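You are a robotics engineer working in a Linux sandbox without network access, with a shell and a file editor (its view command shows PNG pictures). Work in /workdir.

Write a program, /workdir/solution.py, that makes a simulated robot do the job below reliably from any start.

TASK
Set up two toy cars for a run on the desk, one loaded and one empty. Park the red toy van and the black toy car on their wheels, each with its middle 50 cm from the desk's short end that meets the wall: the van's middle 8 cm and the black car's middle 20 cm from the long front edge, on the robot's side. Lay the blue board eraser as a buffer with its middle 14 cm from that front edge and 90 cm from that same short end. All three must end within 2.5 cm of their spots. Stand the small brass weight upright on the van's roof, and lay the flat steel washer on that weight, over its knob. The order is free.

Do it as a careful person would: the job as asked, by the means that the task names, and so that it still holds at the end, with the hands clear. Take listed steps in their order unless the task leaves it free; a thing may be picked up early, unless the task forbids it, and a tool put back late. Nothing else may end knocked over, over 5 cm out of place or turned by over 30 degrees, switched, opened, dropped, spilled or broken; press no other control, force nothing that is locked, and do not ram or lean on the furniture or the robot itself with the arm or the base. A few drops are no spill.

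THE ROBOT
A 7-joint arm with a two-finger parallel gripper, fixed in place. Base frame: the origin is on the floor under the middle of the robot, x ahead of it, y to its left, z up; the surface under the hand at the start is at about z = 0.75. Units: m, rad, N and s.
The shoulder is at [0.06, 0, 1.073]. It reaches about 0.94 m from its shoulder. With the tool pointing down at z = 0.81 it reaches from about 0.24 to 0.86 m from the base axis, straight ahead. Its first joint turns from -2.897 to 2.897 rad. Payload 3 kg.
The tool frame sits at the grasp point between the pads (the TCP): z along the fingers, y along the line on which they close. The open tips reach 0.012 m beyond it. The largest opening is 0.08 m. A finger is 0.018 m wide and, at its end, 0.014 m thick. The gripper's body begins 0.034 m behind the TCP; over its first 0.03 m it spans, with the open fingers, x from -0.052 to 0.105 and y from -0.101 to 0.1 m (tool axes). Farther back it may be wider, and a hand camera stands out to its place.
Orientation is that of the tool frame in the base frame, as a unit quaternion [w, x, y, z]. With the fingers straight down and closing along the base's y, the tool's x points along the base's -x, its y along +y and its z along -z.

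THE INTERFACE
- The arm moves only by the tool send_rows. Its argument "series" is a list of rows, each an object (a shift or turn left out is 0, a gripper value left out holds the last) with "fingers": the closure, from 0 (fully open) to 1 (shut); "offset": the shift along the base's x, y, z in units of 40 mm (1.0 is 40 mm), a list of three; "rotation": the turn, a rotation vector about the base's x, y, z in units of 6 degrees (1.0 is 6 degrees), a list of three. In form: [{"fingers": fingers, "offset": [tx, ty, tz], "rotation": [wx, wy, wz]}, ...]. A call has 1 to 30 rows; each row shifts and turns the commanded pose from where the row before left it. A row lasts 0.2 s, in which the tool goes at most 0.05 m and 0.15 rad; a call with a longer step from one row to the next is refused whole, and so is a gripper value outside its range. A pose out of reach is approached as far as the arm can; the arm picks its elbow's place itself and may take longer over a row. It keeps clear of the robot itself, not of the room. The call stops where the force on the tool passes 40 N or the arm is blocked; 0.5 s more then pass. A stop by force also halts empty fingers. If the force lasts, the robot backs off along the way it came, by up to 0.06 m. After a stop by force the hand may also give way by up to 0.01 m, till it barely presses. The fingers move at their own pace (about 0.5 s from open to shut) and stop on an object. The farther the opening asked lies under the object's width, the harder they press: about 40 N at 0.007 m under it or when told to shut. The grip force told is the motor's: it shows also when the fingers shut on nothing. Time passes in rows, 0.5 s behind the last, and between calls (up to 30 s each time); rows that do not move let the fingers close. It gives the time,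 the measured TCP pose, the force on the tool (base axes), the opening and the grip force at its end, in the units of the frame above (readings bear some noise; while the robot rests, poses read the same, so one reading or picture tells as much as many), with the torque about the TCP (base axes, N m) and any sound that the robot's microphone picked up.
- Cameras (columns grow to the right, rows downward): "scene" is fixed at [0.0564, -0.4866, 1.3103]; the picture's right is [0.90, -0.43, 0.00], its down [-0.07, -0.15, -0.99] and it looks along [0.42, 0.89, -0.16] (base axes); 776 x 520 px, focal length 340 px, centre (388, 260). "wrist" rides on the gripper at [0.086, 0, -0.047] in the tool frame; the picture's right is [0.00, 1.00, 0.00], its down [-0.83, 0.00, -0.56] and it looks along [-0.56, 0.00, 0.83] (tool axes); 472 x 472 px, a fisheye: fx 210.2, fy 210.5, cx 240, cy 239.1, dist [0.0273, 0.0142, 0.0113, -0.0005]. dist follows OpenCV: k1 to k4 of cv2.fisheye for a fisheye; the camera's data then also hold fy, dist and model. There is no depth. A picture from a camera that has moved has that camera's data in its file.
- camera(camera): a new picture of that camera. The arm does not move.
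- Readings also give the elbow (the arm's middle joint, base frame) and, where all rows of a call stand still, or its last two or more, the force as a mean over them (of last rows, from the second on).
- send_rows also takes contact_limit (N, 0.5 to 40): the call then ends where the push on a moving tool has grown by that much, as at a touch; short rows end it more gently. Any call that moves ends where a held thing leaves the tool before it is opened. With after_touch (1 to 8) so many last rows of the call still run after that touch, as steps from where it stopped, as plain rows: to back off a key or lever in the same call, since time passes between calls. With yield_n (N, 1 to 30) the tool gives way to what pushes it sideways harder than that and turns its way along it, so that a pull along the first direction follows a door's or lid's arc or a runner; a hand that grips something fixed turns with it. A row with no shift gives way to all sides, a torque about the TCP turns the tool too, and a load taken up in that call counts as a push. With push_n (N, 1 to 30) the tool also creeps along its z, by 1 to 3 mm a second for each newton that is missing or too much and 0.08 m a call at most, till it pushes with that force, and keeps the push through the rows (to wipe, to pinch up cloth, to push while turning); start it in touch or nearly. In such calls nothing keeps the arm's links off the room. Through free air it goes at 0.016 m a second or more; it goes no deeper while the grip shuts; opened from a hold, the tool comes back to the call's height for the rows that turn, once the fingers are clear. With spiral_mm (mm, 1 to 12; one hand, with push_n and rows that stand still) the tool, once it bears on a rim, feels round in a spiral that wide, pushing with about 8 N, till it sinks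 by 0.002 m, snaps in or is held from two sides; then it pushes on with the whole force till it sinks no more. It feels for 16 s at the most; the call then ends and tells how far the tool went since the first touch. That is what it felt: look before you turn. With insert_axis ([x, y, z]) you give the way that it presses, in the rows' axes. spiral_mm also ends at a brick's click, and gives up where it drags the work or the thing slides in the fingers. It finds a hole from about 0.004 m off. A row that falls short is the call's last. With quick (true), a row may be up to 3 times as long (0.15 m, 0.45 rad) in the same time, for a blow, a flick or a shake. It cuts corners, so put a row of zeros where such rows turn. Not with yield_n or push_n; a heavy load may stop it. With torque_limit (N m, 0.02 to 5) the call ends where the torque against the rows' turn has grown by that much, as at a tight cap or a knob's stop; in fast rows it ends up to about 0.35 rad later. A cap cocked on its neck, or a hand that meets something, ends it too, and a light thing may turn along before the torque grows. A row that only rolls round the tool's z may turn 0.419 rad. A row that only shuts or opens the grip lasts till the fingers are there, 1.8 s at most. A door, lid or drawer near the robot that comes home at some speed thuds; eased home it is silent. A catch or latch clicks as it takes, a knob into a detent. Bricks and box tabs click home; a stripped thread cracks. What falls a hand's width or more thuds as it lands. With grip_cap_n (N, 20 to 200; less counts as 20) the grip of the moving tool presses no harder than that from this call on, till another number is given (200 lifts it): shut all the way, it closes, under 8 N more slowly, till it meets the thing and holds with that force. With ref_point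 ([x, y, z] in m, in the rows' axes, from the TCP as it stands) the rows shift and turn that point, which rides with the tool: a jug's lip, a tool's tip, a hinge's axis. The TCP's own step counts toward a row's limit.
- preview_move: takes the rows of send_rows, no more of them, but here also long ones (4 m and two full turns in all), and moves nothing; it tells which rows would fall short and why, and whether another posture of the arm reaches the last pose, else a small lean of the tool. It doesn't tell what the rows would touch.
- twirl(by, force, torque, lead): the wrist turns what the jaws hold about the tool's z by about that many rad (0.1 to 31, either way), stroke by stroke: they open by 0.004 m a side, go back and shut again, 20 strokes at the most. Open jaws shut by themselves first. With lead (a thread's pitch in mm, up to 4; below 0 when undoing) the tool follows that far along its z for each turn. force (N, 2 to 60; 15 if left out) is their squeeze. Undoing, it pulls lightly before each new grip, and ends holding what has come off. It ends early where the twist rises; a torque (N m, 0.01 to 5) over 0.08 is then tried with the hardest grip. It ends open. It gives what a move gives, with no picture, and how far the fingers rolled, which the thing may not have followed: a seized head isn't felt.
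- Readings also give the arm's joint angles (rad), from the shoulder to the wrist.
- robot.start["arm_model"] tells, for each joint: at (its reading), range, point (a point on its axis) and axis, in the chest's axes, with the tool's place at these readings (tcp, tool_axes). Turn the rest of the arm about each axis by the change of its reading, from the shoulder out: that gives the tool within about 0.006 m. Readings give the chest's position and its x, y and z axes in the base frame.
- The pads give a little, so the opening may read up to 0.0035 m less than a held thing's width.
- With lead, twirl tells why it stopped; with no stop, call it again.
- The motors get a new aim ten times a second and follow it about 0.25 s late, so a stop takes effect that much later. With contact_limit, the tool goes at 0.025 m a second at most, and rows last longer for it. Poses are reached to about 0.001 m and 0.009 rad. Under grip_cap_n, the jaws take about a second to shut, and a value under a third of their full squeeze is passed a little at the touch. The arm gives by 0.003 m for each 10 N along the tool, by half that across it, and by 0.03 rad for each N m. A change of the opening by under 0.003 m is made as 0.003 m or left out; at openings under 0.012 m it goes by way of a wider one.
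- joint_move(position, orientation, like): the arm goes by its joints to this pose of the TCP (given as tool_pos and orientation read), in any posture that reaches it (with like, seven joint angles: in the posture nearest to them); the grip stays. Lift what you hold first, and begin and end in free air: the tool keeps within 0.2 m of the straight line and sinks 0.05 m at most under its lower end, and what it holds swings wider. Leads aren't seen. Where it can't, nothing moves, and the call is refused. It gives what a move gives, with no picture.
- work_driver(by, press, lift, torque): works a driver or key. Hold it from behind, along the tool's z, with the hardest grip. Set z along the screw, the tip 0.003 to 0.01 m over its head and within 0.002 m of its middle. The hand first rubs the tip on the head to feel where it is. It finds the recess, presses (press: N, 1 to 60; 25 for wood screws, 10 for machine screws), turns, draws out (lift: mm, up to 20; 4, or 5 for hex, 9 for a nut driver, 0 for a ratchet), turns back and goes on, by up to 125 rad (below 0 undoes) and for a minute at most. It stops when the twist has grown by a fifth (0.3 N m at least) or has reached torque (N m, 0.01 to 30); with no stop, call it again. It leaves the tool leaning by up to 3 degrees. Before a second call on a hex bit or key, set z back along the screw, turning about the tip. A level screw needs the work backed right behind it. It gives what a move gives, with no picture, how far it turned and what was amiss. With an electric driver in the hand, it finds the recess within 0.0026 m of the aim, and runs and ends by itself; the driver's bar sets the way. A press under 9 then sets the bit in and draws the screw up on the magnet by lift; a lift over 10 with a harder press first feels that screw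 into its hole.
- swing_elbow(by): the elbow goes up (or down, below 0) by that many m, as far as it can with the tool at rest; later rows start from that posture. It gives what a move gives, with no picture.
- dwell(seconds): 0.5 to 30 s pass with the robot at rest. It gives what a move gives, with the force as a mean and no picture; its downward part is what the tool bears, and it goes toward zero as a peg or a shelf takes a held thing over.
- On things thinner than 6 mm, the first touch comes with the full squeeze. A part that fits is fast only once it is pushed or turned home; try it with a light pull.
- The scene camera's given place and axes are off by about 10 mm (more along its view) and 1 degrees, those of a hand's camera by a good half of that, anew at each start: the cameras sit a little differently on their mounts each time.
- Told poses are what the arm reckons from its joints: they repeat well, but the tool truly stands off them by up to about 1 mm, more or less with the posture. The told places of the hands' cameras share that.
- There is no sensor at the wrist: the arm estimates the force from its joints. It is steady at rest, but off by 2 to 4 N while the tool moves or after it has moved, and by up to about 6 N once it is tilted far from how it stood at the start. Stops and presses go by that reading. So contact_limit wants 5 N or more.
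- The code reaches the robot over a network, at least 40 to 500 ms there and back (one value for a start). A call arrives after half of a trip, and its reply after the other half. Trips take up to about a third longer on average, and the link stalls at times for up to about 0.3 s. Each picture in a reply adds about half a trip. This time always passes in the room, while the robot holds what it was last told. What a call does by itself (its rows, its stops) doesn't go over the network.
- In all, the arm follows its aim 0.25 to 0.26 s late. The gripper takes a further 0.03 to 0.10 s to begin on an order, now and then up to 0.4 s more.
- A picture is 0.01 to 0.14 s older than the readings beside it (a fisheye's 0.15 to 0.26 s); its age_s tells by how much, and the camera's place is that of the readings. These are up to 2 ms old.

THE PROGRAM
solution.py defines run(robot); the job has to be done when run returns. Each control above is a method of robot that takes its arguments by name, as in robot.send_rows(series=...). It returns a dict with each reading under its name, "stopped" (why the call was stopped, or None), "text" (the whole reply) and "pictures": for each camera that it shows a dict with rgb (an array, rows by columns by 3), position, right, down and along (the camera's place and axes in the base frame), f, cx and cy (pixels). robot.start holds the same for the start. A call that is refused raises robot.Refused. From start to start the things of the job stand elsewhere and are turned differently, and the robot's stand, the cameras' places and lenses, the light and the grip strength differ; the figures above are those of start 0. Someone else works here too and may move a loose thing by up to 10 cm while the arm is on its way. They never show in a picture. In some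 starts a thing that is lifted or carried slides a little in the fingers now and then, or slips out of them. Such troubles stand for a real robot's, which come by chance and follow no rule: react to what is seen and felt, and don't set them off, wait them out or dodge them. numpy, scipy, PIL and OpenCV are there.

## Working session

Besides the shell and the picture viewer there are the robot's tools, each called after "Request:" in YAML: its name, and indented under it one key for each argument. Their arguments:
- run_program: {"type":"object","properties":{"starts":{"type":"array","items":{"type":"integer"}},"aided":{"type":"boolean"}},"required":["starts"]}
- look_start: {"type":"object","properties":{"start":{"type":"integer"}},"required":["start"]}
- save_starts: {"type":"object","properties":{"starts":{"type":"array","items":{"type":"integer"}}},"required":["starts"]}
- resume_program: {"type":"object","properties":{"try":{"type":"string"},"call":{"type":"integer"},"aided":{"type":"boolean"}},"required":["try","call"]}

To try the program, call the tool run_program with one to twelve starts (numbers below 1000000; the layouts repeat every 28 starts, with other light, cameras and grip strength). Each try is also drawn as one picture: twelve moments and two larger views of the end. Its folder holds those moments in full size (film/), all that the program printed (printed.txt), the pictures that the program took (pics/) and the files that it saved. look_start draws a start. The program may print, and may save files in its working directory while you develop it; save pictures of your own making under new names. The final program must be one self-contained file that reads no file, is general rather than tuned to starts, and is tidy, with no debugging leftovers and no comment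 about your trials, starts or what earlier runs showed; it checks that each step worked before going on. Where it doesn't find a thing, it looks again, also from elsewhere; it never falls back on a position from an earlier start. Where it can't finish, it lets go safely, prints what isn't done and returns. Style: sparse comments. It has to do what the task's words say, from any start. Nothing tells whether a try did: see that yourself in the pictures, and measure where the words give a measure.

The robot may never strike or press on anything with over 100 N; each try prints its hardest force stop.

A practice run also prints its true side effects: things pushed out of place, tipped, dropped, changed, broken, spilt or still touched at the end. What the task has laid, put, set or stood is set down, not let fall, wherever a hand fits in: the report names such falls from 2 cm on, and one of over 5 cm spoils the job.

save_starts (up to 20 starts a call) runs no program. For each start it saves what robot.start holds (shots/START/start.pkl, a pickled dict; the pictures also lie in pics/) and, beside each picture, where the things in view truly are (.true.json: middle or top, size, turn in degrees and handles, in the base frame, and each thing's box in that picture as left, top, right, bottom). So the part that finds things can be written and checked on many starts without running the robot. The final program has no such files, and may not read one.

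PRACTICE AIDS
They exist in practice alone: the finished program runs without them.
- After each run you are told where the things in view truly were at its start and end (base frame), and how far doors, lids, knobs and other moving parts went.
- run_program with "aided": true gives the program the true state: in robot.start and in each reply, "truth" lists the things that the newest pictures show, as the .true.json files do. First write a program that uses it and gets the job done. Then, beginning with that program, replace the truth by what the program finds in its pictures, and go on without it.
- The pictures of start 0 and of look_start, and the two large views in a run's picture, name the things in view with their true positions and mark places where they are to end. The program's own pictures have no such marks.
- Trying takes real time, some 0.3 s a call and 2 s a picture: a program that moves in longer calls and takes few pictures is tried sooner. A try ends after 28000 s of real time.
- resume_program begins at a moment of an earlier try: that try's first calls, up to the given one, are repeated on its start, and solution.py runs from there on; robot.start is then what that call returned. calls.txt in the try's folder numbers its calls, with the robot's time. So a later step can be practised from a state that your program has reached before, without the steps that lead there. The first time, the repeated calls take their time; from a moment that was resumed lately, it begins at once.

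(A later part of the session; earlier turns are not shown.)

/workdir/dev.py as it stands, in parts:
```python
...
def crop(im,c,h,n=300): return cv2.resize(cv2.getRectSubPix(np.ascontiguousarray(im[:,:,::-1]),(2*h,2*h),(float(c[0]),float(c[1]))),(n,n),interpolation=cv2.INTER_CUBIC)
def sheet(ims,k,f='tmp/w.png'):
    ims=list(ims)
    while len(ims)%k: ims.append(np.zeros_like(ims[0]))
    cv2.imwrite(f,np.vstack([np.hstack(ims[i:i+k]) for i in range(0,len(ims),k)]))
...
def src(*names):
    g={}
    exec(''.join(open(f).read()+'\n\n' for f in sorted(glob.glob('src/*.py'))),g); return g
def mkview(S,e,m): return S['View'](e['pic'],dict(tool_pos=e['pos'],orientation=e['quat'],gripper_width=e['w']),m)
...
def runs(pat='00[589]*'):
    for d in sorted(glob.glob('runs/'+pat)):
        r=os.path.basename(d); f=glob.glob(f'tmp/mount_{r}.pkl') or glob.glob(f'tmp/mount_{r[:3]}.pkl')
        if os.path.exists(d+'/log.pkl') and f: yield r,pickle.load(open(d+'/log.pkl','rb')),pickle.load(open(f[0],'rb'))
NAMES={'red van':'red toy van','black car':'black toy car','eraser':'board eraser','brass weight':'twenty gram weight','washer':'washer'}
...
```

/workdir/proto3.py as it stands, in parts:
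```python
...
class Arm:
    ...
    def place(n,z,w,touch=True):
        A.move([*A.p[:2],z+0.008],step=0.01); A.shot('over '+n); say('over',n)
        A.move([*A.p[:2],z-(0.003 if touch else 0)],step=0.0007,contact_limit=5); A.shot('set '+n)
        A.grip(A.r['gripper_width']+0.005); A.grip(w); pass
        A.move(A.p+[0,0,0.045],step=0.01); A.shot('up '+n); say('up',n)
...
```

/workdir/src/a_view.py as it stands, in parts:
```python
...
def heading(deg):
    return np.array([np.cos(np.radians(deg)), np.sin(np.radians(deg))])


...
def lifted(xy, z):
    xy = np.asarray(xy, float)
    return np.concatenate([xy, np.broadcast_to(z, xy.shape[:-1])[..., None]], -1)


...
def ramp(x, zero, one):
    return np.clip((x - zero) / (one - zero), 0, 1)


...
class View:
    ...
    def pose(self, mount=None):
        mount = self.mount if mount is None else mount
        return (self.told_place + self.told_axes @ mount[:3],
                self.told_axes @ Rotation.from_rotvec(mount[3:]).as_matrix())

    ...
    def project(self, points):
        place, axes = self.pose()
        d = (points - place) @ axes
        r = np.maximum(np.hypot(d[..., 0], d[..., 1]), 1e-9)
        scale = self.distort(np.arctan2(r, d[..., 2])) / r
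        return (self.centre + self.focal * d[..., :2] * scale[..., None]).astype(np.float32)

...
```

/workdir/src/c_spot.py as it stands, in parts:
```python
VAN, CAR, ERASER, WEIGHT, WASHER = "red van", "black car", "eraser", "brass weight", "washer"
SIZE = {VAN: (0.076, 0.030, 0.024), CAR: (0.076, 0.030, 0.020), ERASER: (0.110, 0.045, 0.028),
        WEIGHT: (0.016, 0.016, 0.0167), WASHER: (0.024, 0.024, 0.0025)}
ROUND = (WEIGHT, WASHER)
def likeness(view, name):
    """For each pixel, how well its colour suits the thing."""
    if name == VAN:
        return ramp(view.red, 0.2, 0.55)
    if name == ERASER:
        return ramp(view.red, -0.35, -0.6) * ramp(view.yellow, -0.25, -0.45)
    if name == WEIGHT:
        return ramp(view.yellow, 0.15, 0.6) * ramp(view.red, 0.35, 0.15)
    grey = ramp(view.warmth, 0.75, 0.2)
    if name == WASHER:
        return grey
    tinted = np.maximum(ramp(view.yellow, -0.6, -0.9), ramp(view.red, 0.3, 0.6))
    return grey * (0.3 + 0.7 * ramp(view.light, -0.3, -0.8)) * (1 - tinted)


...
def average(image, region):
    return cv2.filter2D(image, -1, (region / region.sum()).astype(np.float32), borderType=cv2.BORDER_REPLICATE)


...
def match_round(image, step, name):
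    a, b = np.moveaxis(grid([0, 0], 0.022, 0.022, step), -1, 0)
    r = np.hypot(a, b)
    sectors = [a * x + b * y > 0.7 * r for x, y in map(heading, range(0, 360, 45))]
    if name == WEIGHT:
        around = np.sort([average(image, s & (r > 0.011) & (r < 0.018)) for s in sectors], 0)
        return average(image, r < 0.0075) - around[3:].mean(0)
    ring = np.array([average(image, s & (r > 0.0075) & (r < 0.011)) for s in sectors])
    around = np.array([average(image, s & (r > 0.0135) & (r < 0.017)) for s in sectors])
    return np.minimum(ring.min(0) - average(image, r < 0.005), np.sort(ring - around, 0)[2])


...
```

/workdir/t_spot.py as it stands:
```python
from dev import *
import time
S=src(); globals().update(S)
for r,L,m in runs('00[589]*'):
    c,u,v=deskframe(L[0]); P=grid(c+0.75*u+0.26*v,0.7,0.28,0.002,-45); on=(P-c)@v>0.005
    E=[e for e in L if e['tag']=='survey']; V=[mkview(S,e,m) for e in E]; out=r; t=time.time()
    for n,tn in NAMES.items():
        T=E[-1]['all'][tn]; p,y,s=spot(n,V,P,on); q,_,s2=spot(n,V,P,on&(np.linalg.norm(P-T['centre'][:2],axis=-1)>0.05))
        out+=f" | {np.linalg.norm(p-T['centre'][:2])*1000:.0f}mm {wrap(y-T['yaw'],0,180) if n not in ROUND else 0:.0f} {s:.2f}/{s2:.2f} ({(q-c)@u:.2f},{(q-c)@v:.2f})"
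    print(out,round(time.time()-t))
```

View /workdir/tmp/w.png

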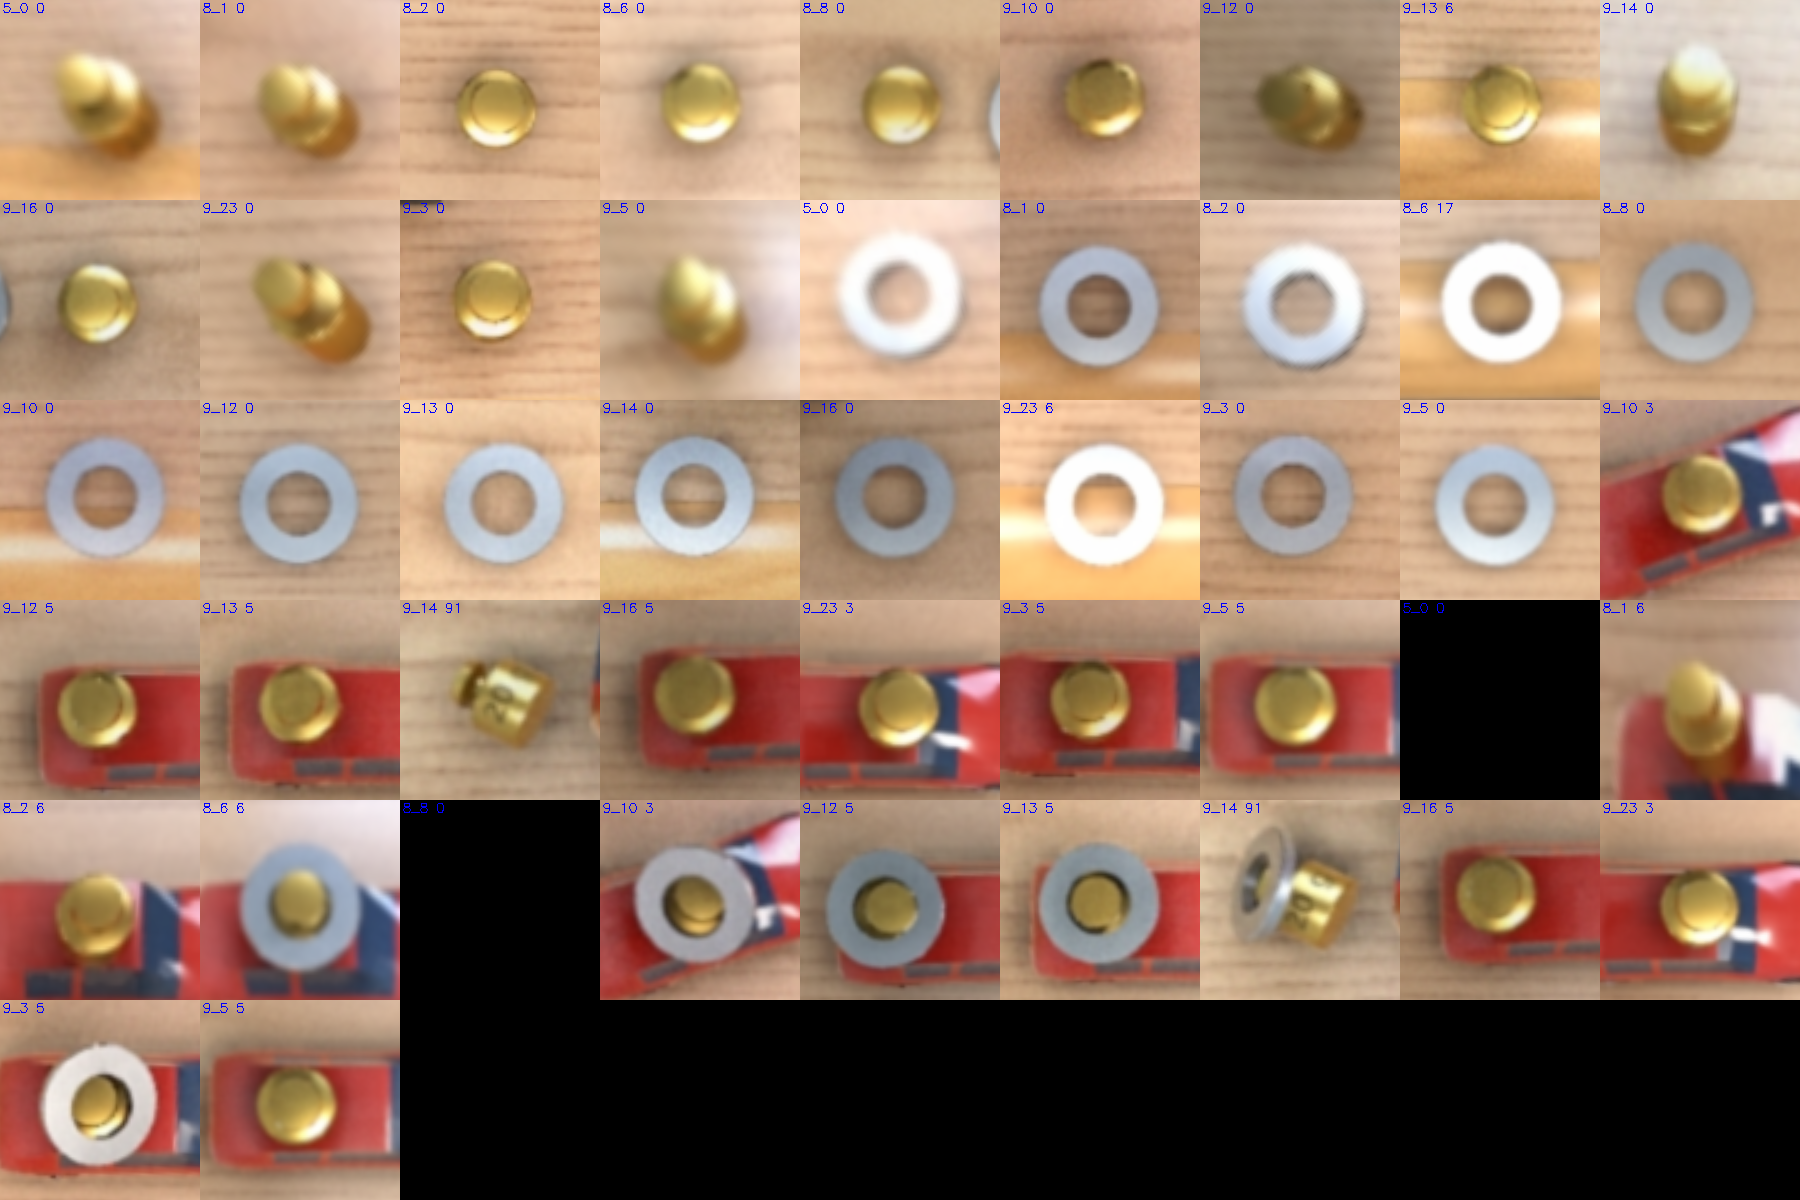

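```bash
cd /workdir && python - <<'E'
s=open('src/c_spot.py').read()
s=s.replace('''        return ramp(view.yellow, 0.15, 0.6) * ramp(view.red, 0.35, 0.15)
''','''        return ramp(view.yellow, 0.1, 0.5) * ramp(view.red, 0.4, 0.2)
''').replace('''    tinted = np.maximum(ramp(view.yellow, -0.6, -0.9), ramp(view.red, 0.3, 0.6))
''','''    tinted = np.maximum(ramp(view.yellow, -0.42, -0.58), ramp(view.red, 0.3, 0.6))
''').replace('''        around = np.sort([average(image, s & (r > 0.011) & (r < 0.018)) for s in sectors], 0)
        return average(image, r < 0.0075) - around[3:].mean(0)
''','''        around = np.sort([average(image, s & (r > 0.012) & (r < 0.02)) for s in sectors], 0)
        return average(image, r < 0.0075) - 0.7 * around[-1] - 0.7 * around[-3]
''')
open('src/c_spot.py','w').write(s)
E
python t_spot.py
cat > src/d_fit.py <<'E'
def disc(radius, z):
    return lifted(radius * heading(np.arange(0, 360, 12)).T, z)


def slab(length, width, radius, z, shift=0.0):
    rim = heading(np.arange(7.5, 360, 15)).T
    return lifted(np.sign(rim) * [length / 2 - radius, width / 2 - radius] + radius * rim + [shift, 0], z)


# Convex parts about each thing's middle; -1 marks a hole.
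SHAPE = {
    VAN: [(1, np.vstack([slab(0.076, 0.030, 0.007, -0.008), slab(0.075, 0.030, 0.007, -0.001),
                         slab(0.034, 0.021, 0.003, 0.0115, -0.013)]))],
    CAR: [(1, np.vstack([slab(0.076, 0.030, 0.007, -0.006), slab(0.075, 0.030, 0.007, 0.001),
                         slab(0.020, 0.020, 0.003, 0.0095)]))],
    ERASER: [(1, np.vstack([slab(0.110, 0.045, 0.003, -0.014), slab(0.107, 0.041, 0.006, 0.012)]))],
    WEIGHT: [(1, np.vstack([disc(0.008, -0.0083), disc(0.008, 0.0015)])),
             (1, np.vstack([disc(0.005, 0.0055), disc(0.0048, 0.008)]))],
    WASHER: [(1, np.vstack([disc(0.012, -0.00125), disc(0.012, 0.00125)])), (-1, disc(0.0065, 0.00125))],
}


class Thing:
    """A thing's pose: its middle, then yaw, pitch and roll in degrees."""

    def __init__(self, name, place, yaw=0.0, pitch=0.0, roll=0.0, score=0.0):
        self.name, self.score = name, score
        self.place = np.array(place, float)
        self.yaw, self.pitch, self.roll = yaw, pitch, roll
        self.axes = Rotation.from_euler("ZYX", [yaw, pitch, roll], degrees=True).as_matrix()
        self.xy = self.place[:2]
        self.lean = float(np.degrees(np.arccos(np.clip(self.axes[2, 2], -1, 1))))

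    def parts(self):
        return [(sign, self.place + points @ self.axes.T) for sign, points in SHAPE[self.name]]


def standing(name, xy, yaw=0.0, floor=TOP):
    return Thing(name, [*xy, floor + SIZE[name][2] / 2], yaw)


def silhouette(view, name):
    """High on the thing and low on what lies around it."""
    if name == WEIGHT:
        return ramp(view.yellow - 0.5 * np.maximum(view.red - 0.15, 0), 0.0, 0.65)
    if name == WASHER:
        return ramp(-view.red - view.yellow, -0.15, 0.5)
    return np.maximum(ramp(-view.red - view.yellow, 0.05, 0.45), ramp(view.red - view.yellow, 0.15, 0.6))


def outline_contrast(view, image, thing):
    """How sharply the picture changes across the thing's outline."""
    steps = []
    for sign, points in thing.parts():
        hull = cv2.convexHull(view.project(points))[:, 0]
        hull = np.vstack([hull, hull[:1]])
        run = np.r_[0, np.cumsum(np.linalg.norm(np.diff(hull, axis=0), axis=1))]
        marks = np.linspace(0, run[-1], 64, endpoint=False)
        line = np.stack([np.interp(marks, run, hull[:, k]) for k in (0, 1)], 1)
        tangent = np.roll(line, -1, 0) - np.roll(line, 1, 0)
        outward = tangent[:, ::-1] * [1, -1] / np.maximum(np.linalg.norm(tangent, axis=1), 1e-6)[:, None]
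        px = line + np.array([-4, -2, -1, 1, 2, 4])[:, None, None] * outward
        values = ndimage.map_coordinates(image, [px[..., 1], px[..., 0]], order=1, cval=np.nan)
        step = sign * (np.array([1, 2, 3, -3, -2, -1]) / 6) @ values
        steps.append((np.nan_to_num(step).mean() * run[-1], run[-1]))
    return np.divide(*np.sum(steps, 0))


def fit(guess, views, free):
    """Move the guess till its outline lies on the pictures' edges; `free` picks from x, y, z, yaw, pitch, roll."""
    images = [np.where(v.clear > 0, silhouette(v, guess.name), np.nan) for v in views]
    start = np.r_[guess.place, guess.yaw, guess.pitch, guess.roll]
    units = np.diag([0.001, 0.001, 0.001, 3.0, 4.0, 4.0])[list(free)]

    def posed(x, score=0.0):
        state = start + x @ units
        return Thing(guess.name, state[:3], *state[3:], score)

    def cost(x):
        thing = posed(x)
        return -np.mean([outline_contrast(v, image, thing) for v, image in zip(views, images)])

    seeds = [np.r_[a, b, np.zeros(len(free) - 2)] for a in range(-6, 7, 2) for b in range(-6, 7, 2)]
    x = min(seeds, key=cost)
    for size in (1.5, 0.7):
        simplex = np.vstack([x, x + size * np.eye(len(x))])
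        best = minimize(cost, x, method="Nelder-Mead", options=dict(initial_simplex=simplex, xatol=0.03, fatol=1e-4))
        x = best.x
    return posed(x, -best.fun)
E
cat > t_fit.py <<'E'
from dev import *
import time
S=src(); globals().update(S)
rng=np.random.default_rng(0)
for n,tn in NAMES.items():
  print(n)
  for r,L,m in runs('00[589]*'):
    E=[e for e in L if e['tag']=='look '+tn]; 
    if not E: continue
    E=[e for e in E if np.linalg.norm(np.array(e['all'][tn]['centre'])-E[-1]['all'][tn]['centre'])<0.002]
    T=E[-1]['all'][tn]; out=r.ljust(12); t=time.time()
    for e in E:
        g=standing(n,np.array(T['centre'][:2])+rng.uniform(-.004,.004,2),T['yaw']+rng.uniform(-6,6)); v=mkview(S,e,m)
        f=fit(g,[v],(0,1) if n in ROUND else (0,1,3)); d=(f.xy-T['centre'][:2])*1000; y=T['yaw'] if n not in ROUND else e['yaw']
        pl=v.pose()[0]
        out+=' | sl%.1f %5.1f %5.1f %4.1f s%.2f'%(np.linalg.norm(pl[:2]-f.xy)/(pl[2]-0.76),d@heading(y),d@heading(y+90),(f.yaw-T['yaw'])*(n not in ROUND),f.score)
    print(out,'%.1fs'%(time.time()-t))
E
python t_fit.py
```

```text
005_start0 | 4mm 0 0.41/0.05 (0.93,0.24) | 526mm 10 0.29/0.29 (0.43,0.42) | 1mm 0 0.61/0.10 (0.86,0.13) | 419mm 0 0.37/0.37 (1.37,0.13) | 1mm 0 0.76/0.05 (0.67,0.39) 8
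008_start1 | 3mm -0 0.51/0.10 (0.91,0.11) | 534mm 9 0.30/0.30 (0.43,0.42) | 2mm -0 0.69/0.13 (0.66,0.02) | 3mm 0 0.52/0.24 (1.36,0.13) | 2mm 0 0.68/0.05 (0.67,0.39) 7
008_start2 | 2mm -0 0.45/0.08 (0.94,0.23) | 555mm -21 0.35/0.35 (0.43,0.43) | 2mm -0 0.61/0.14 (0.75,0.16) | 2mm 0 0.53/0.34 (1.37,0.13) | 1mm 0 0.75/0.02 (0.83,0.53) 8
008_start6 | 6mm -0 0.39/0.05 (0.95,0.23) | 555mm 77 0.23/0.23 (0.41,0.43) | 1mm -0 0.62/0.13 (0.61,0.06) | 1mm 0 0.42/0.34 (1.37,0.13) | 1mm 0 0.50/0.03 (1.05,0.13) 8
008_start8 | 2mm -0 0.55/0.11 (0.92,0.14) | 5mm -6 0.33/0.29 (0.43,0.42) | 1mm -0 0.53/0.14 (0.58,0.08) | 2mm 0 0.49/0.33 (1.36,0.13) | 2mm 0 0.74/0.02 (0.83,0.53) 8
009_start10 | 4mm 0 0.39/0.06 (0.94,0.24) | 1mm -5 0.48/0.20 (0.46,0.52) | 3mm 0 0.60/0.10 (0.80,0.13) | 2mm 0 0.50/0.45 (1.33,0.14) | 1mm 0 0.66/0.05 (0.31,0.51) 8
009_start12 | 5mm -0 0.39/0.06 (0.92,0.23) | 3mm -6 0.47/0.25 (1.44,0.08) | 1mm -0 0.58/0.13 (0.73,0.05) | 1mm 0 0.50/0.38 (1.33,0.14) | 0mm 0 0.73/0.07 (0.61,0.53) 8
009_start13 | 5mm -0 0.38/0.06 (0.93,0.24) | 3mm -6 0.49/0.20 (1.44,0.26) | 2mm -0 0.64/0.11 (0.82,0.01) | 706mm 0 0.37/0.37 (1.33,0.14) | 2mm 0 0.77/0.05 (0.31,0.51) 8
009_start14 | 2mm -0 0.43/0.08 (0.91,0.26) | 1mm -6 0.51/0.25 (0.97,0.30) | 2mm -0 0.53/0.15 (0.60,0.12) | 2mm 0 0.52/0.42 (1.33,0.14) | 2mm 0 0.74/0.04 (0.32,0.53) 8
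009_start16 | 2mm -0 0.49/0.11 (0.91,0.19) | 1mm -6 0.45/0.22 (0.97,0.30) | 2mm -0 0.57/0.09 (0.76,0.24) | 1mm 0 0.48/0.39 (1.33,0.14) | 2mm 0 0.55/0.05 (0.31,0.51) 8
009_start23 | 2mm -0 0.49/0.11 (0.92,0.18) | 3mm -6 0.48/0.22 (1.45,0.08) | 2mm -0 0.56/0.13 (0.72,0.19) | 1mm 0 0.54/0.36 (1.33,0.14) | 0mm 0 0.71/0.07 (0.31,0.51) 8
009_start3 | 2mm -0 0.51/0.10 (0.91,0.16) | 1mm -6 0.50/0.22 (0.97,0.30) | 1mm -0 0.66/0.12 (0.82,0.18) | 2mm 0 0.51/0.35 (1.33,0.14) | 1mm 0 0.80/0.05 (0.83,0.53) 8
009_start5 | 4mm -0 0.40/0.05 (0.92,0.26) | 3mm -6 0.40/0.19 (0.97,0.30) | 3mm -0 0.44/0.16 (0.61,0.12) | 2mm 0 0.51/0.40 (1.33,0.14) | 1mm 0 0.61/0.04 (0.31,0.50) 8
red van
005_start0   | sl0.4  -0.7  -2.1 -1.2 s0.53 | sl0.1  -0.5  -1.7  4.2 s0.32 | sl0.7   0.8  -3.7 -6.8 s0.28 0.1s
008_start1   | sl0.4  -2.4  -1.2 -1.3 s0.59 | sl0.1  -2.7   0.2 -0.5 s0.50 | sl0.7  -0.8  -3.3 -6.9 s0.28 0.2s
008_start2   | sl0.4  -2.1  -0.4  1.5 s0.60 | sl0.1  -2.1  -0.0 -0.1 s0.48 | sl0.6  -0.6   3.0  5.2 s0.33 0.1s
008_start6   | sl0.4  -0.8  -0.4  2.3 s0.55 | sl0.1  -0.7  -0.4 -0.4 s0.45 | sl0.6   0.4  -2.6 -5.2 s0.29 0.1s
008_start8   | sl0.4  -0.6   0.7  1.8 s0.58 | sl0.1  -0.0   0.9  0.0 s0.44 | sl0.6   0.3  -1.4 -5.4 s0.25 0.1s
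009_start10  | sl0.5   0.7  -1.5  2.9 s0.56 | sl0.3  -0.0  -1.3  1.9 s0.45 | sl1.0   1.5  -2.2 -6.2 s0.25 0.1s
009_start12  | sl0.4  -1.7   0.6  2.5 s0.57 | sl0.1  -1.3   1.2 -0.0 s0.45 | sl0.9  -0.8  -1.8 -2.2 s0.21 0.1s
009_start13  | sl0.5  -1.8  -0.1  2.7 s0.56 | sl0.2  -1.7   0.0  0.1 s0.46 | sl1.1  -0.4   4.6  7.8 s0.21 0.1s
009_start14  | sl0.4   0.0   0.6 -2.8 s0.56 | sl0.1   0.2  -0.0  3.1 s0.39 | sl0.9  -2.4  -0.8 -0.2 s0.28 0.1s
009_start16  | sl0.4  -0.8   1.6  2.6 s0.56 | sl0.1   0.1   1.3 -0.2 s0.42 | sl1.0   0.7   5.1  4.7 s0.22 0.2s
009_start23  | sl0.4  -1.8  -1.0 -0.1 s0.57 | sl0.1  -1.8  -2.2  5.9 s0.32 | sl1.0  -0.7   3.4  5.1 s0.22 0.1s
009_start3   | sl0.4  -1.2   0.8 -0.6 s0.61 | sl0.2  -0.7   1.6  0.2 s0.52 | sl0.9   0.1   5.3  7.4 s0.23 0.1s
009_start5   | sl0.4  -2.6   1.1  2.3 s0.48 | sl0.1  -1.9   2.2 -4.6 s0.31 | sl1.0  -1.5   3.1  1.7 s0.25 0.1s
black car
005_start0   | sl0.6   3.5   0.6  1.1 s0.51 | sl0.5   2.2   0.3  0.3 s0.46 0.1s
008_start1   | sl0.3  -0.6  -0.0  0.2 s0.61 | sl0.1  -0.8  -0.5  0.6 s0.55 0.1s
008_start2   | sl0.2  -1.5  -0.2 -0.1 s0.64 | sl0.1  -2.0  -0.0 -0.1 s0.57 0.1s
008_start6   | sl0.2  -0.4  -0.5  0.4 s0.63 | sl0.1  -0.1  -0.5  0.7 s0.58 0.1s
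008_start8   | sl0.2  -1.9  -0.1  0.7 s0.61 | sl0.1  -1.0   0.3  0.1 s0.51 0.1s
009_start10  | sl0.0   1.7   0.4  0.9 s0.53 | sl0.3   0.7   0.2  0.4 s0.59 0.1s
009_start12  | sl0.0  -0.1  -0.5  1.0 s0.59 | sl0.3  -1.2  -0.3  0.3 s0.63 0.1s
009_start13  | sl0.0  -0.9  -1.0  0.5 s0.60 | sl0.4  -1.8  -1.4  0.7 s0.61 0.1s
009_start14  | sl0.0  -0.5   0.9  1.0 s0.59 | sl0.4  -1.7   0.6  0.1 s0.59 0.1s
009_start16  | sl0.0  -0.5   1.4  0.2 s0.52 | sl0.4  -1.4   0.3  0.2 s0.54 0.1s
009_start23  | sl0.0  -0.1  -0.5  0.5 s0.55 | sl0.4  -1.9  -0.9  0.4 s0.58 0.1s
009_start3   | sl0.0  -1.1   0.9  1.1 s0.55 | sl0.3  -3.0   0.3  0.2 s0.61 0.1s
009_start5   | sl0.0  -1.9  -0.6  0.8 s0.50 | sl0.4  -2.5  -0.9  0.6 s0.56 0.1s
eraser
005_start0   | sl0.8   1.4   1.3 -0.2 s0.81 | sl0.8   0.7   2.2  0.6 s0.66 | sl1.1   2.5   0.3 -0.7 s0.56 0.1s
008_start2   | sl0.4  -0.6  -0.7 -0.1 s0.76 | sl0.3  -0.8  -0.2 -0.2 s0.50 | sl0.7  -0.9   0.5 -0.0 s0.57 0.2s
008_start8   | sl0.4  -1.0   1.1 -0.1 s0.78 | sl0.1  -1.9   2.7  0.8 s0.33 | sl0.7  -0.2  -0.0 -0.6 s0.50 0.2s
009_start10  | sl0.7   2.1  -0.5  1.2 s0.39 | sl0.9   1.8   0.3  0.3 s0.41 0.1s
009_start12  | sl0.4  -1.6   0.3 -0.2 s0.79 | sl0.1  -0.9   2.5  0.6 s0.40 | sl1.0  -0.5   1.9  0.4 s0.45 0.2s
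009_start13  | sl0.5  -0.6  -0.3 -0.2 s0.68 | sl0.3   8.3   1.7  0.7 s0.26 | sl1.1   0.1   0.6  0.5 s0.48 0.2s
009_start14  | sl0.4  -0.2   0.3  0.4 s0.77 | sl0.1  -0.2  -0.6  0.3 s0.31 | sl1.0   0.8   1.7  0.6 s0.51 0.2s
009_start16  | sl0.7   1.9   1.6  1.3 s0.43 | sl1.0   1.3   2.2  0.5 s0.46 0.1s
009_start23  | sl0.7   0.7  -1.0 -0.5 s0.46 | sl0.9  -0.2   1.2  0.2 s0.46 0.1s
009_start3   | sl0.4  -0.8   1.2  0.0 s0.81 | sl0.2  -0.7  -0.2 -0.3 s0.44 | sl1.0   0.5   2.4  0.3 s0.44 0.2s
009_start5   | sl0.7  -0.1  -1.0 -0.3 s0.50 | sl0.9  -0.6  -0.7 -0.5 s0.43 0.1s
brass weight
005_start0   | sl0.8  -0.2  -0.2  0.0 s0.36 | sl0.8  -0.1   0.6  0.0 s0.30 | sl1.0 -12.4  -7.5 -0.0 s0.30 0.2s
008_start1   | sl0.6  -0.4   1.1 -0.0 s0.35 | sl0.9  -0.4   1.0 -0.0 s0.38 0.1s
008_start2   | sl0.4  -0.3   1.8  0.0 s0.37 | sl0.1  -2.2   0.8 -0.0 s0.24 | sl0.6  -1.5   0.7  0.0 s0.25 0.2s
008_start6   | sl0.4  -0.8   1.3  0.0 s0.33 | sl0.1  -1.0  -0.1 -0.0 s0.24 | sl0.6  -5.5   1.3  0.0 s0.20 0.2s
008_start8   | sl0.4  -1.5   1.5 -0.0 s0.27 | sl0.1  -0.0   1.5  0.0 s0.20 | sl0.7   0.9   1.2 -0.0 s0.36 0.2s
009_start10  | sl0.4  -0.6  -0.6 -0.0 s0.35 | sl0.2   0.2  -1.2 -0.0 s0.28 | sl1.0   0.9  -1.9  0.0 s0.18 0.2s
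009_start12  | sl0.6  -0.4   1.0  0.0 s0.41 | sl0.9  -0.7   1.1 -0.0 s0.40 0.1s
009_start13  | sl0.5  -1.4   0.7  0.0 s0.31 | sl0.2  -0.7  -0.6  0.0 s0.22 | sl1.0  -7.3   1.0  0.0 s0.18 0.2s
009_start14  | sl0.6  -7.6   0.4  0.0 s0.25 | sl0.9   1.7   0.8  0.0 s0.26 0.1s
009_start16  | sl0.4  -2.6   3.5  0.0 s0.25 | sl0.1   0.6   1.1 -0.0 s0.24 | sl1.0   1.7   0.7 -0.0 s0.39 0.2s
009_start23  | sl0.7  -0.3   0.3 -0.0 s0.38 | sl0.9  -0.3   0.2  0.0 s0.40 0.1s
009_start3   | sl0.4   0.9   1.8 -0.0 s0.39 | sl0.2  -0.3   1.5  0.0 s0.28 | sl1.0   0.3   2.0 -0.0 s0.21 0.2s
009_start5   | sl0.7   0.2   1.5 -0.0 s0.26 | sl0.9   0.1   1.0 -0.0 s0.33 0.1s
washer
005_start0   | sl0.8   0.2  -1.1 -0.0 s0.44 | sl0.8   0.9   0.2  0.0 s0.33 | sl1.1   1.4   1.4  0.0 s0.04 0.2s
008_start1   | sl0.4  -0.6   1.1 -0.0 s0.56 | sl0.2  -1.5   0.3 -0.0 s0.60 | sl0.7  -0.9   0.1  0.0 s0.15 0.2s
008_start2   | sl0.6  -1.1   0.3 -0.0 s0.39 | sl0.8  -0.2   0.4  0.0 s0.36 0.1s
008_start6   | sl0.4  -0.6   0.4  0.0 s0.64 | sl0.1  -0.6  -0.2  0.0 s0.44 | sl0.6  -2.1  -0.3  0.0 s0.38 0.2s
008_start8   | sl0.4   1.1   0.2 -0.0 s0.47 | sl0.1  -0.7   1.2  0.0 s0.51 | sl0.7  -0.4   1.0  0.0 s0.29 0.2s
009_start10  | sl0.4  -0.9  -0.6 -0.0 s0.59 | sl0.2   0.3  -1.0  0.0 s0.56 | sl1.0   0.9  -0.4  0.0 s0.10 0.2s
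009_start12  | sl0.4  -0.3   1.0 -0.0 s0.53 | sl0.1  -1.0   0.3  0.0 s0.53 | sl0.9  -3.0   5.5  0.0 s0.01 0.2s
009_start13  | sl0.5  -1.3   0.5 -0.0 s0.51 | sl0.2  -0.9  -0.7 -0.0 s0.56 | sl1.1   1.1  -0.4  0.0 s0.03 0.2s
009_start14  | sl0.4   1.2  -0.3  0.0 s0.59 | sl0.1   0.6   1.2 -0.0 s0.52 | sl1.0   1.7   1.3 -0.0 s0.24 0.2s
009_start16  | sl0.4   1.2   0.2  0.0 s0.50 | sl0.1   0.3   1.2 -0.0 s0.56 | sl1.0   1.2   1.6 -0.0 s0.08 0.2s
009_start23  | sl0.4  -1.2   0.6 -0.0 s0.56 | sl0.1  -1.2  -0.8  0.0 s0.52 | sl1.0  -0.6  -0.5 -0.0 s0.25 0.2s
009_start3   | sl1.0   2.0   2.8  0.0 s0.04 | sl0.4   1.4   0.5  0.0 s0.54 | sl0.2   0.7   1.5  0.0 s0.60 | sl1.0   1.9   1.8 -0.0 s0.02 0.2s
009_start5   | sl0.4   0.6   1.8  0.0 s0.51 | sl0.1  -1.3   1.1  0.0 s0.50 | sl1.0  -2.7   6.5 -0.0 s0.02 0.2s
```

```bash
cd /workdir && cat >> dev.py <<'E'
def overlay(S,v,things,h=None,n=300,cue=None):
    c=v.project(things[0].place)
    if h is None: h=int(max(np.abs(v.project(p)-c).max() for _,p in things[0].parts())*1.35)+3
    src=v.rgb if cue is None else np.dstack([cue*255]*3)
    im=crop(np.clip(src,0,255).astype(np.uint8),c,h,n)
    for t,col in zip(things,((0,255,0),(255,0,255),(255,255,0))):
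        for _,p in t.parts():
            q=cv2.convexHull(v.project(p))[:,0]; q=((q-c+h-0.5+0.5)*n/(2*h)-0.5)
            for a,b in zip(q,np.roll(q,1,0)):
                for s in np.arange(0,1,8/max(8,np.linalg.norm(a-b))): im[int(np.clip((a+(b-a)*s)[1],0,n-1)),int(np.clip((a+(b-a)*s)[0],0,n-1))]=col
    return im
def truthing(S,n,T): return S['standing'](n,T['centre'][:2],T['yaw'],T['foot_top_z'][0] if T['foot_top_z'][0]>0.76 else 0.75)
E
cat > t_ov.py <<'E'
from dev import *
S=src(); globals().update(S)
ims=[]
for n in (VAN,CAR,ERASER,WEIGHT):
  tn=NAMES[n]
  for r,L,m in list(runs('009_start1[234]'))[:2]:
    E=[e for e in L if e['tag']=='look '+tn][:2]
    for e in E:
        T=e['all'][tn]; v=mkview(S,e,m); g=truthing(S,n,T); f=fit(g,[v],(0,1) if n in ROUND else (0,1,3))
        ims+=[overlay(S,v,[f],n=470) if len(ims)%2==0 or n!=WEIGHT else overlay(S,v,[f],n=470,cue=silhouette(v,n))]
sheet(ims,4)
E
python t_ov.py
```

```text
(no output)
```

View /workdir/tmp/w.png

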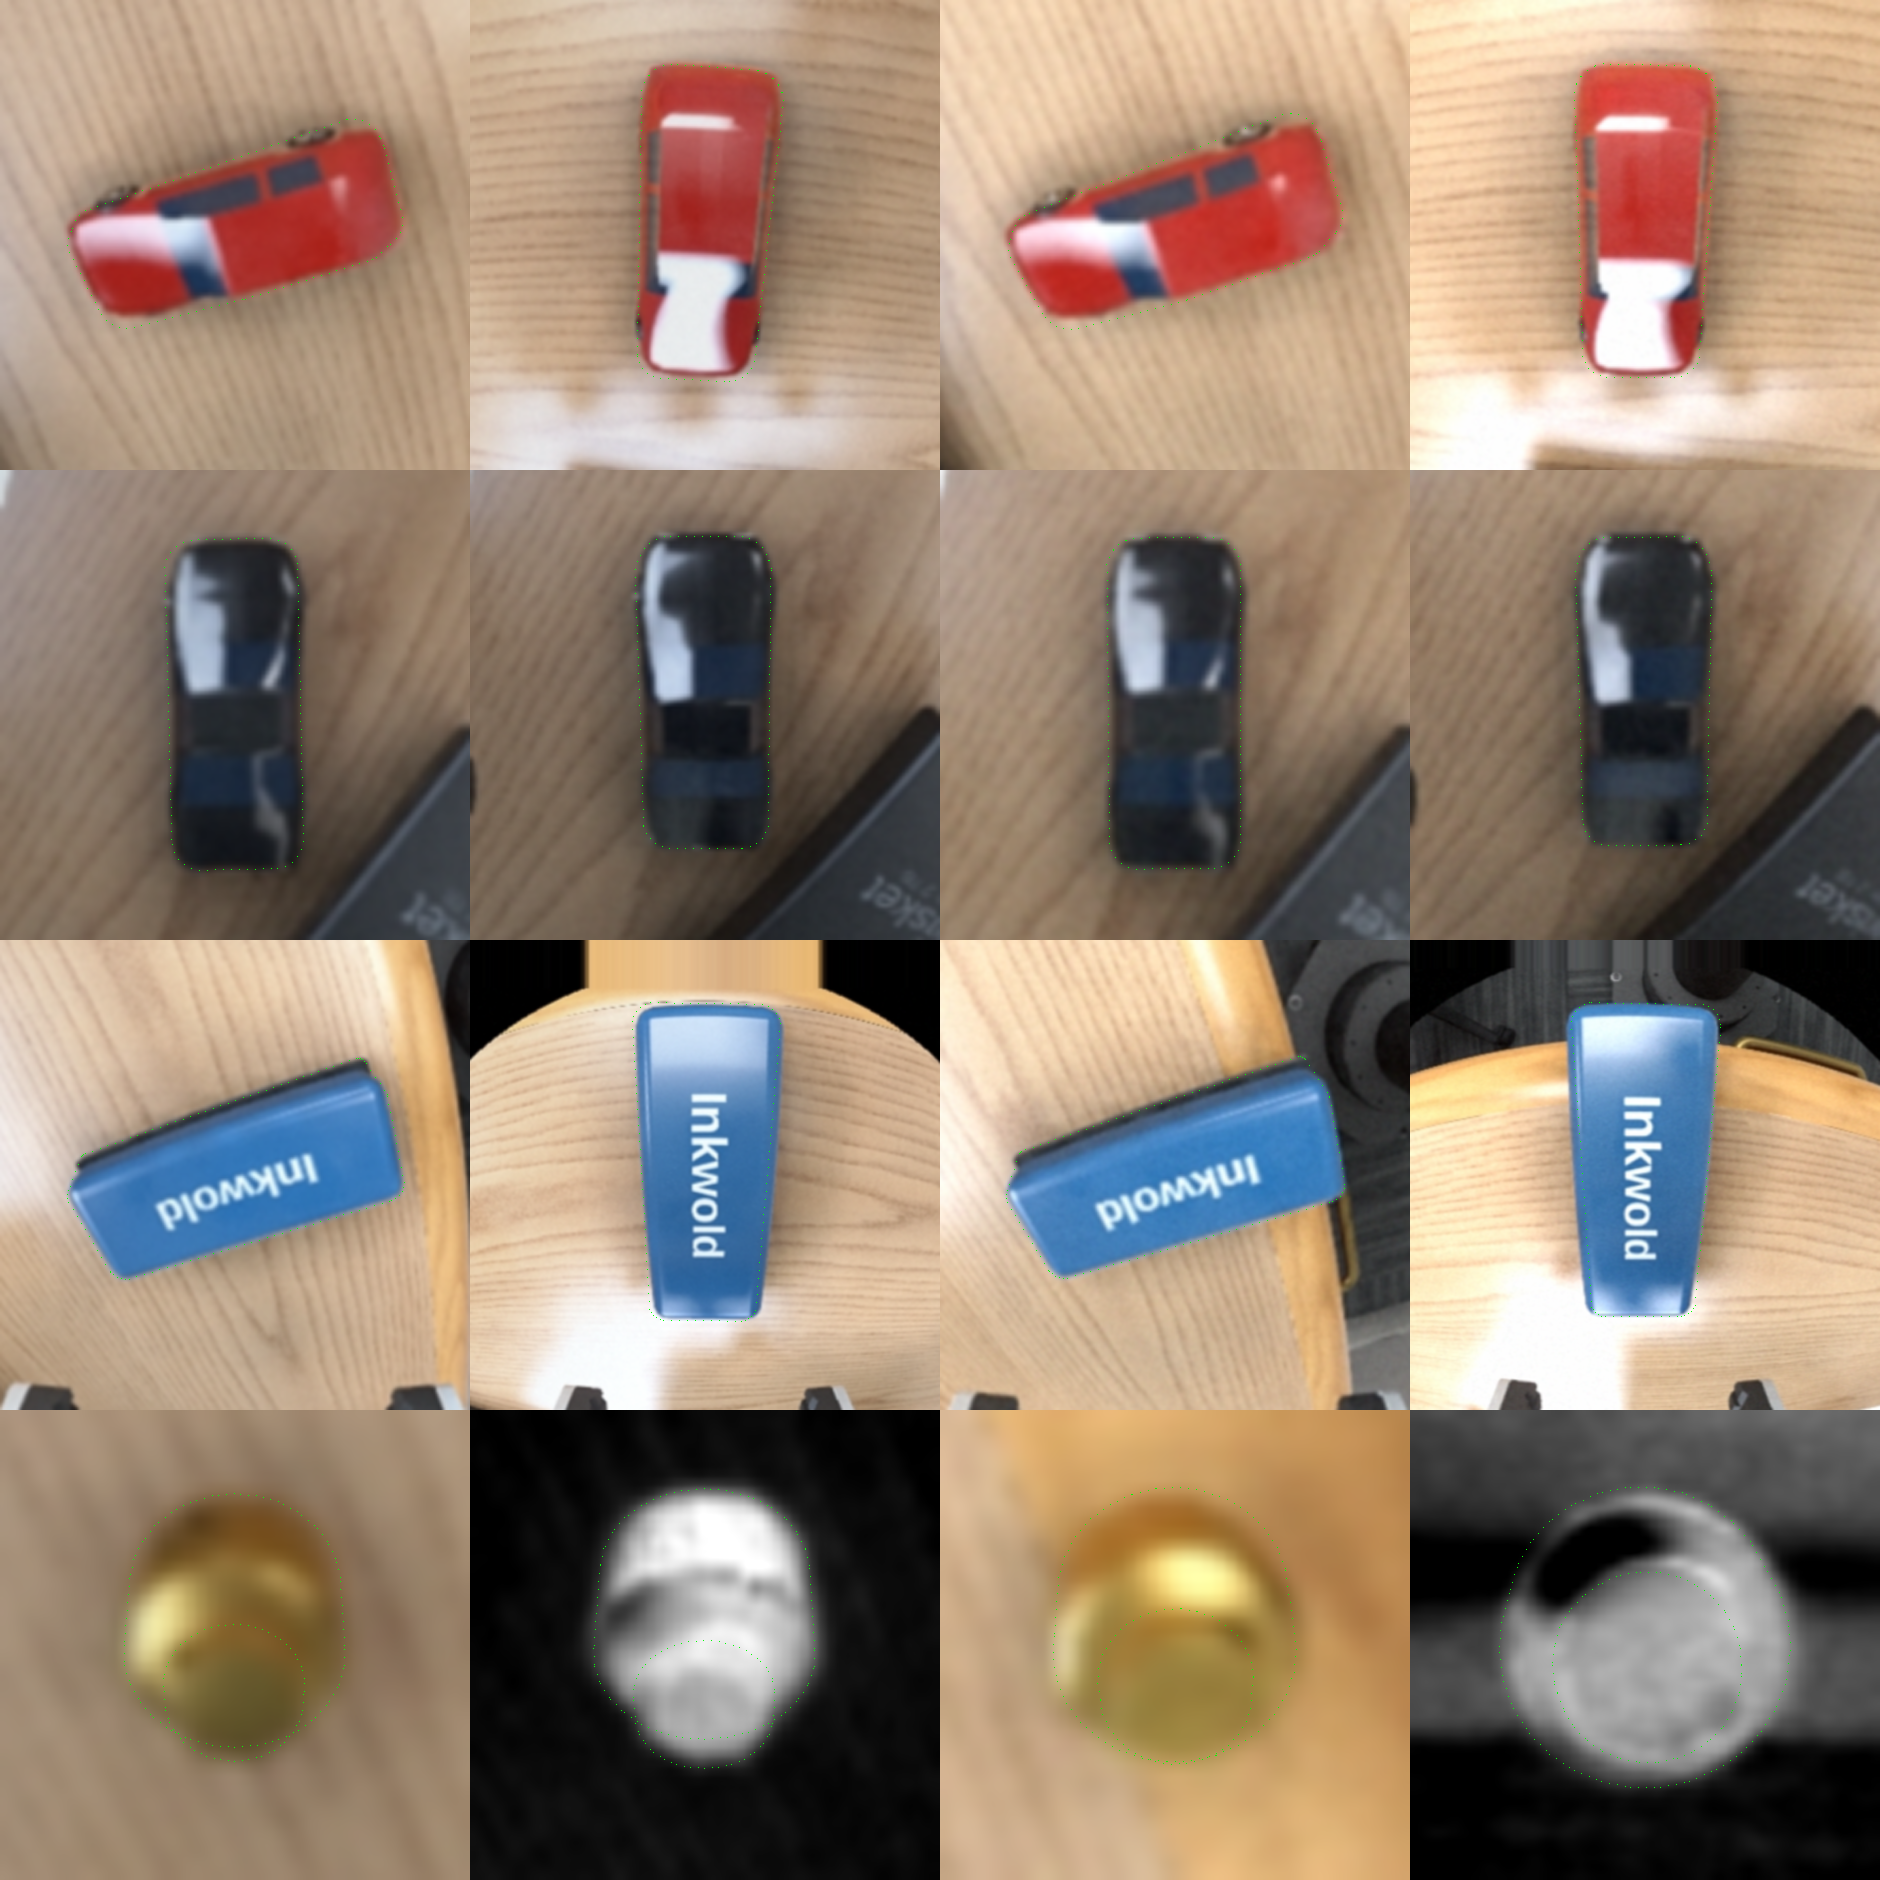

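```bash
cd /workdir && python - <<'E'
s=open('src/d_fit.py').read()
a=s.index('def outline_contrast'); b=s.index('def fit(')
s=s[:a]+'''def outline(view, points):
    """Evenly spaced pixels on a convex part's outline, their outward directions and the outline's length."""
    hull = cv2.convexHull(view.project(points))[:, 0]
    hull = np.vstack([hull, hull[:1]])
    run = np.r_[0, np.cumsum(np.linalg.norm(np.diff(hull, axis=0), axis=1))]
    marks = np.linspace(0, run[-1], 64, endpoint=False)
    line = np.stack([np.interp(marks, run, hull[:, k]) for k in (0, 1)], 1)
    tangent = np.roll(line, -1, 0) - np.roll(line, 1, 0)
    return line, tangent[:, ::-1] * [1, -1] / np.maximum(np.linalg.norm(tangent, axis=1), 1e-6)[:, None], run[-1]


def outline_contrast(view, image, thing):
    """How sharply the picture changes across the thing's outline."""
    parts = [(sign, *outline(view, points)) for sign, points in thing.parts()]
    total = weight = 0
    for sign, line, outward, length in parts:
        shown = np.full(len(line), length)
        for _, other, normals, _ in parts:
            if other is not line and sign > 0:
                shown *= ramp((line @ normals.T - (other * normals).sum(1)).max(1), -1.0, 1.0)
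        px = line + np.array([-4, -2, -1, 1, 2, 4])[:, None, None] * outward
        values = ndimage.map_coordinates(image, [px[..., 1], px[..., 0]], order=1, cval=np.nan)
        total += sign * shown @ np.nan_to_num(np.array([1, 2, 3, -3, -2, -1]) / 6 @ values)
        weight += shown.sum()
    return total / weight


'''+s[b:]
open('src/d_fit.py','w').write(s)
E
cat > t_shape.py <<'E'
from dev import *
import sys
S=src(); globals().update(S); SH=S['SHAPE']
k=0.001
M={VAN:(lambda p:[(1,np.vstack([slab(p[0]*k,p[1]*k,p[2]*k,-0.009),slab(p[3]*k,p[4]*k,p[2]*k,p[5]*k,p[9]*k),slab(p[6]*k,p[7]*k,0.003,0.0115,p[8]*k)]))],[74,29,6,75,28,-1,34,20,-13,0]),
 CAR:(lambda p:[(1,np.vstack([slab(p[0]*k,p[1]*k,p[2]*k,-0.007),slab(p[3]*k,p[4]*k,p[2]*k,p[5]*k),slab(0.02,0.02,0.003,0.0095)]))],[74,29,7,75,29,1]),
 ERASER:(lambda p:[(1,np.vstack([slab(p[0]*k,p[1]*k,0.002,-0.014),slab(p[2]*k,p[3]*k,p[4]*k,p[5]*k)]))],[106,42,107,40,6,12]),
 WEIGHT:(lambda p:[(1,np.vstack([disc(p[0]*k,-0.0083),disc(p[0]*k,p[1]*k)])),(1,np.vstack([disc(p[2]*k,p[3]*k),disc(p[4]*k,p[5]*k)]))],[7.6,1.5,4.8,5.5,4.5,8]),
 WASHER:(lambda p:[(1,np.vstack([disc(p[0]*k,-0.00125),disc(p[0]*k,0.00125)])),(-1,disc(p[1]*k,p[2]*k))],[12,6.5,1.2])}
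for n in sys.argv[1:]:
    n=S[n]; tn=NAMES[n]; mk,p=M[n]; p=np.array(p,float); D=[]
    for r,L,m in runs('00[89]*'):
        for e in L:
            if e['tag']=='look '+tn or (e['tag']=='loaded' and n in(CAR,)):
                T=e['all'][tn]; v=mkview(S,e,m); pl=v.pose()[0]; sl=np.linalg.norm(pl[:2]-T['centre'][:2])/(pl[2]-0.76)
                if T['tilt']<3 and sl<(0.95 if n==WEIGHT else 0.65): D.append([v,np.where(v.clear>0,silhouette(v,n),np.nan),truthing(S,n,T),truthing(S,n,T),sl])
    for it in range(3):
        SH[n]=mk(p)
        for d in D: d[2]=fit(d[3],[d[0]],(0,1) if n in ROUND else (0,1,3))
        def cost(p):
            SH[n]=mk(p); return -np.mean([outline_contrast(d[0],d[1],d[2]) for d in D])
        e=np.array([[*(d[2].xy-d[3].xy)@np.array([heading(d[3].yaw),heading(d[3].yaw+90)]).T*1000,d[2].yaw-d[3].yaw] for d in D])
        print(n,len(D),p,'score %.3f'%-cost(p),'mean',e.mean(0),'sd',e.std(0),'max',np.abs(e).max(0))
        p=minimize(cost,p,method='Nelder-Mead',options=dict(initial_simplex=np.vstack([p,p+np.eye(len(p))*(0.4 if n in ROUND else 1)]),maxfev=250)).x
E
python t_shape.py VAN CAR ERASER > tmp/a.txt & python t_shape.py WEIGHT WASHER; wait; cat tmp/a.txt
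```

```text
brass weight 25 [7.6 1.5 4.8 5.5 4.5 8. ] score 0.393 mean [ 0.52 -0.33  0.  ] sd [1.16 0.9  0.  ] max [2.9  2.23 0.  ]
brass weight 25 [7.56 1.1  5.38 5.16 4.36 7.63] score 0.395 mean [ 0.55 -0.32  0.  ] sd [1.16 0.94 0.  ] max [2.97 2.3  0.  ]
brass weight 25 [7.55 0.99 5.24 5.4  4.21 7.68] score 0.396 mean [ 0.56 -0.32  0.  ] sd [1.15 0.94 0.  ] max [2.97 2.32 0.  ]
washer 21 [12.   6.5  1.2] score 0.537 mean [ 0.08 -0.36  0.  ] sd [1.   0.79 0.  ] max [1.61 1.48 0.  ]
washer 21 [11.92  6.14  0.66] score 0.550 mean [ 0.08 -0.35  0.  ] sd [1.   0.81 0.  ] max [1.64 1.46 0.  ]
washer 21 [11.92  6.15  0.5 ] score 0.550 mean [ 0.09 -0.35  0.  ] sd [1.   0.81 0.  ] max [1.65 1.47 0.  ]
red van 27 [ 74.  29.   6.  75.  28.  -1.  34.  20. -13.   0.] score 0.531 mean [-1.17  0.22 -0.05] sd [0.91 1.05 0.87] max [2.71 2.19 3.22]
red van 27 [ 74.56  26.84   6.53  75.97  28.76  -4.08  36.87  18.82 -13.13   0.15] score 0.636 mean [-1.15  0.29  0.04] sd [0.85 0.87 0.6 ] max [2.78 1.99 2.54]
red van 27 [ 73.64  26.77   6.76  76.12  28.81  -4.31  34.53  18.84 -13.93   0.18] score 0.640 mean [-1.16  0.31  0.02] sd [0.83 0.97 0.93] max [2.62 2.34 3.08]
black car 24 [74. 29.  7. 75. 29.  1.] score 0.634 mean [-0.82 -0.26  0.75] sd [0.92 0.7  0.31] max [2.33 1.37 1.42]
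black car 24 [74.61 29.04  7.1  71.65 27.86  3.97] score 0.666 mean [-1.02 -0.3   0.82] sd [0.88 0.65 0.22] max [2.42 1.42 1.21]
black car 24 [74.46 28.81  6.79 71.34 27.79  4.1 ] score 0.667 mean [-1.02 -0.3   0.82] sd [0.9  0.67 0.25] max [2.47 1.42 1.21]
eraser 13 [106.  42. 107.  40.   6.  12.] score 0.467 mean [-0.78  1.51  0.45] sd [0.59 1.41 0.64] max [1.83 3.43 2.38]
eraser 13 [106.81  46.75 107.17  40.5    3.16  11.97] score 0.563 mean [-0.8   1.19  0.24] sd [0.65 1.55 0.54] max [1.93 3.41 1.48]
eraser 13 [107.22  46.98 107.31  40.75   3.48  11.83] score 0.566 mean [-0.76  1.17  0.27] sd [0.67 1.5  0.56] max [1.87 3.31 1.5 ]
```

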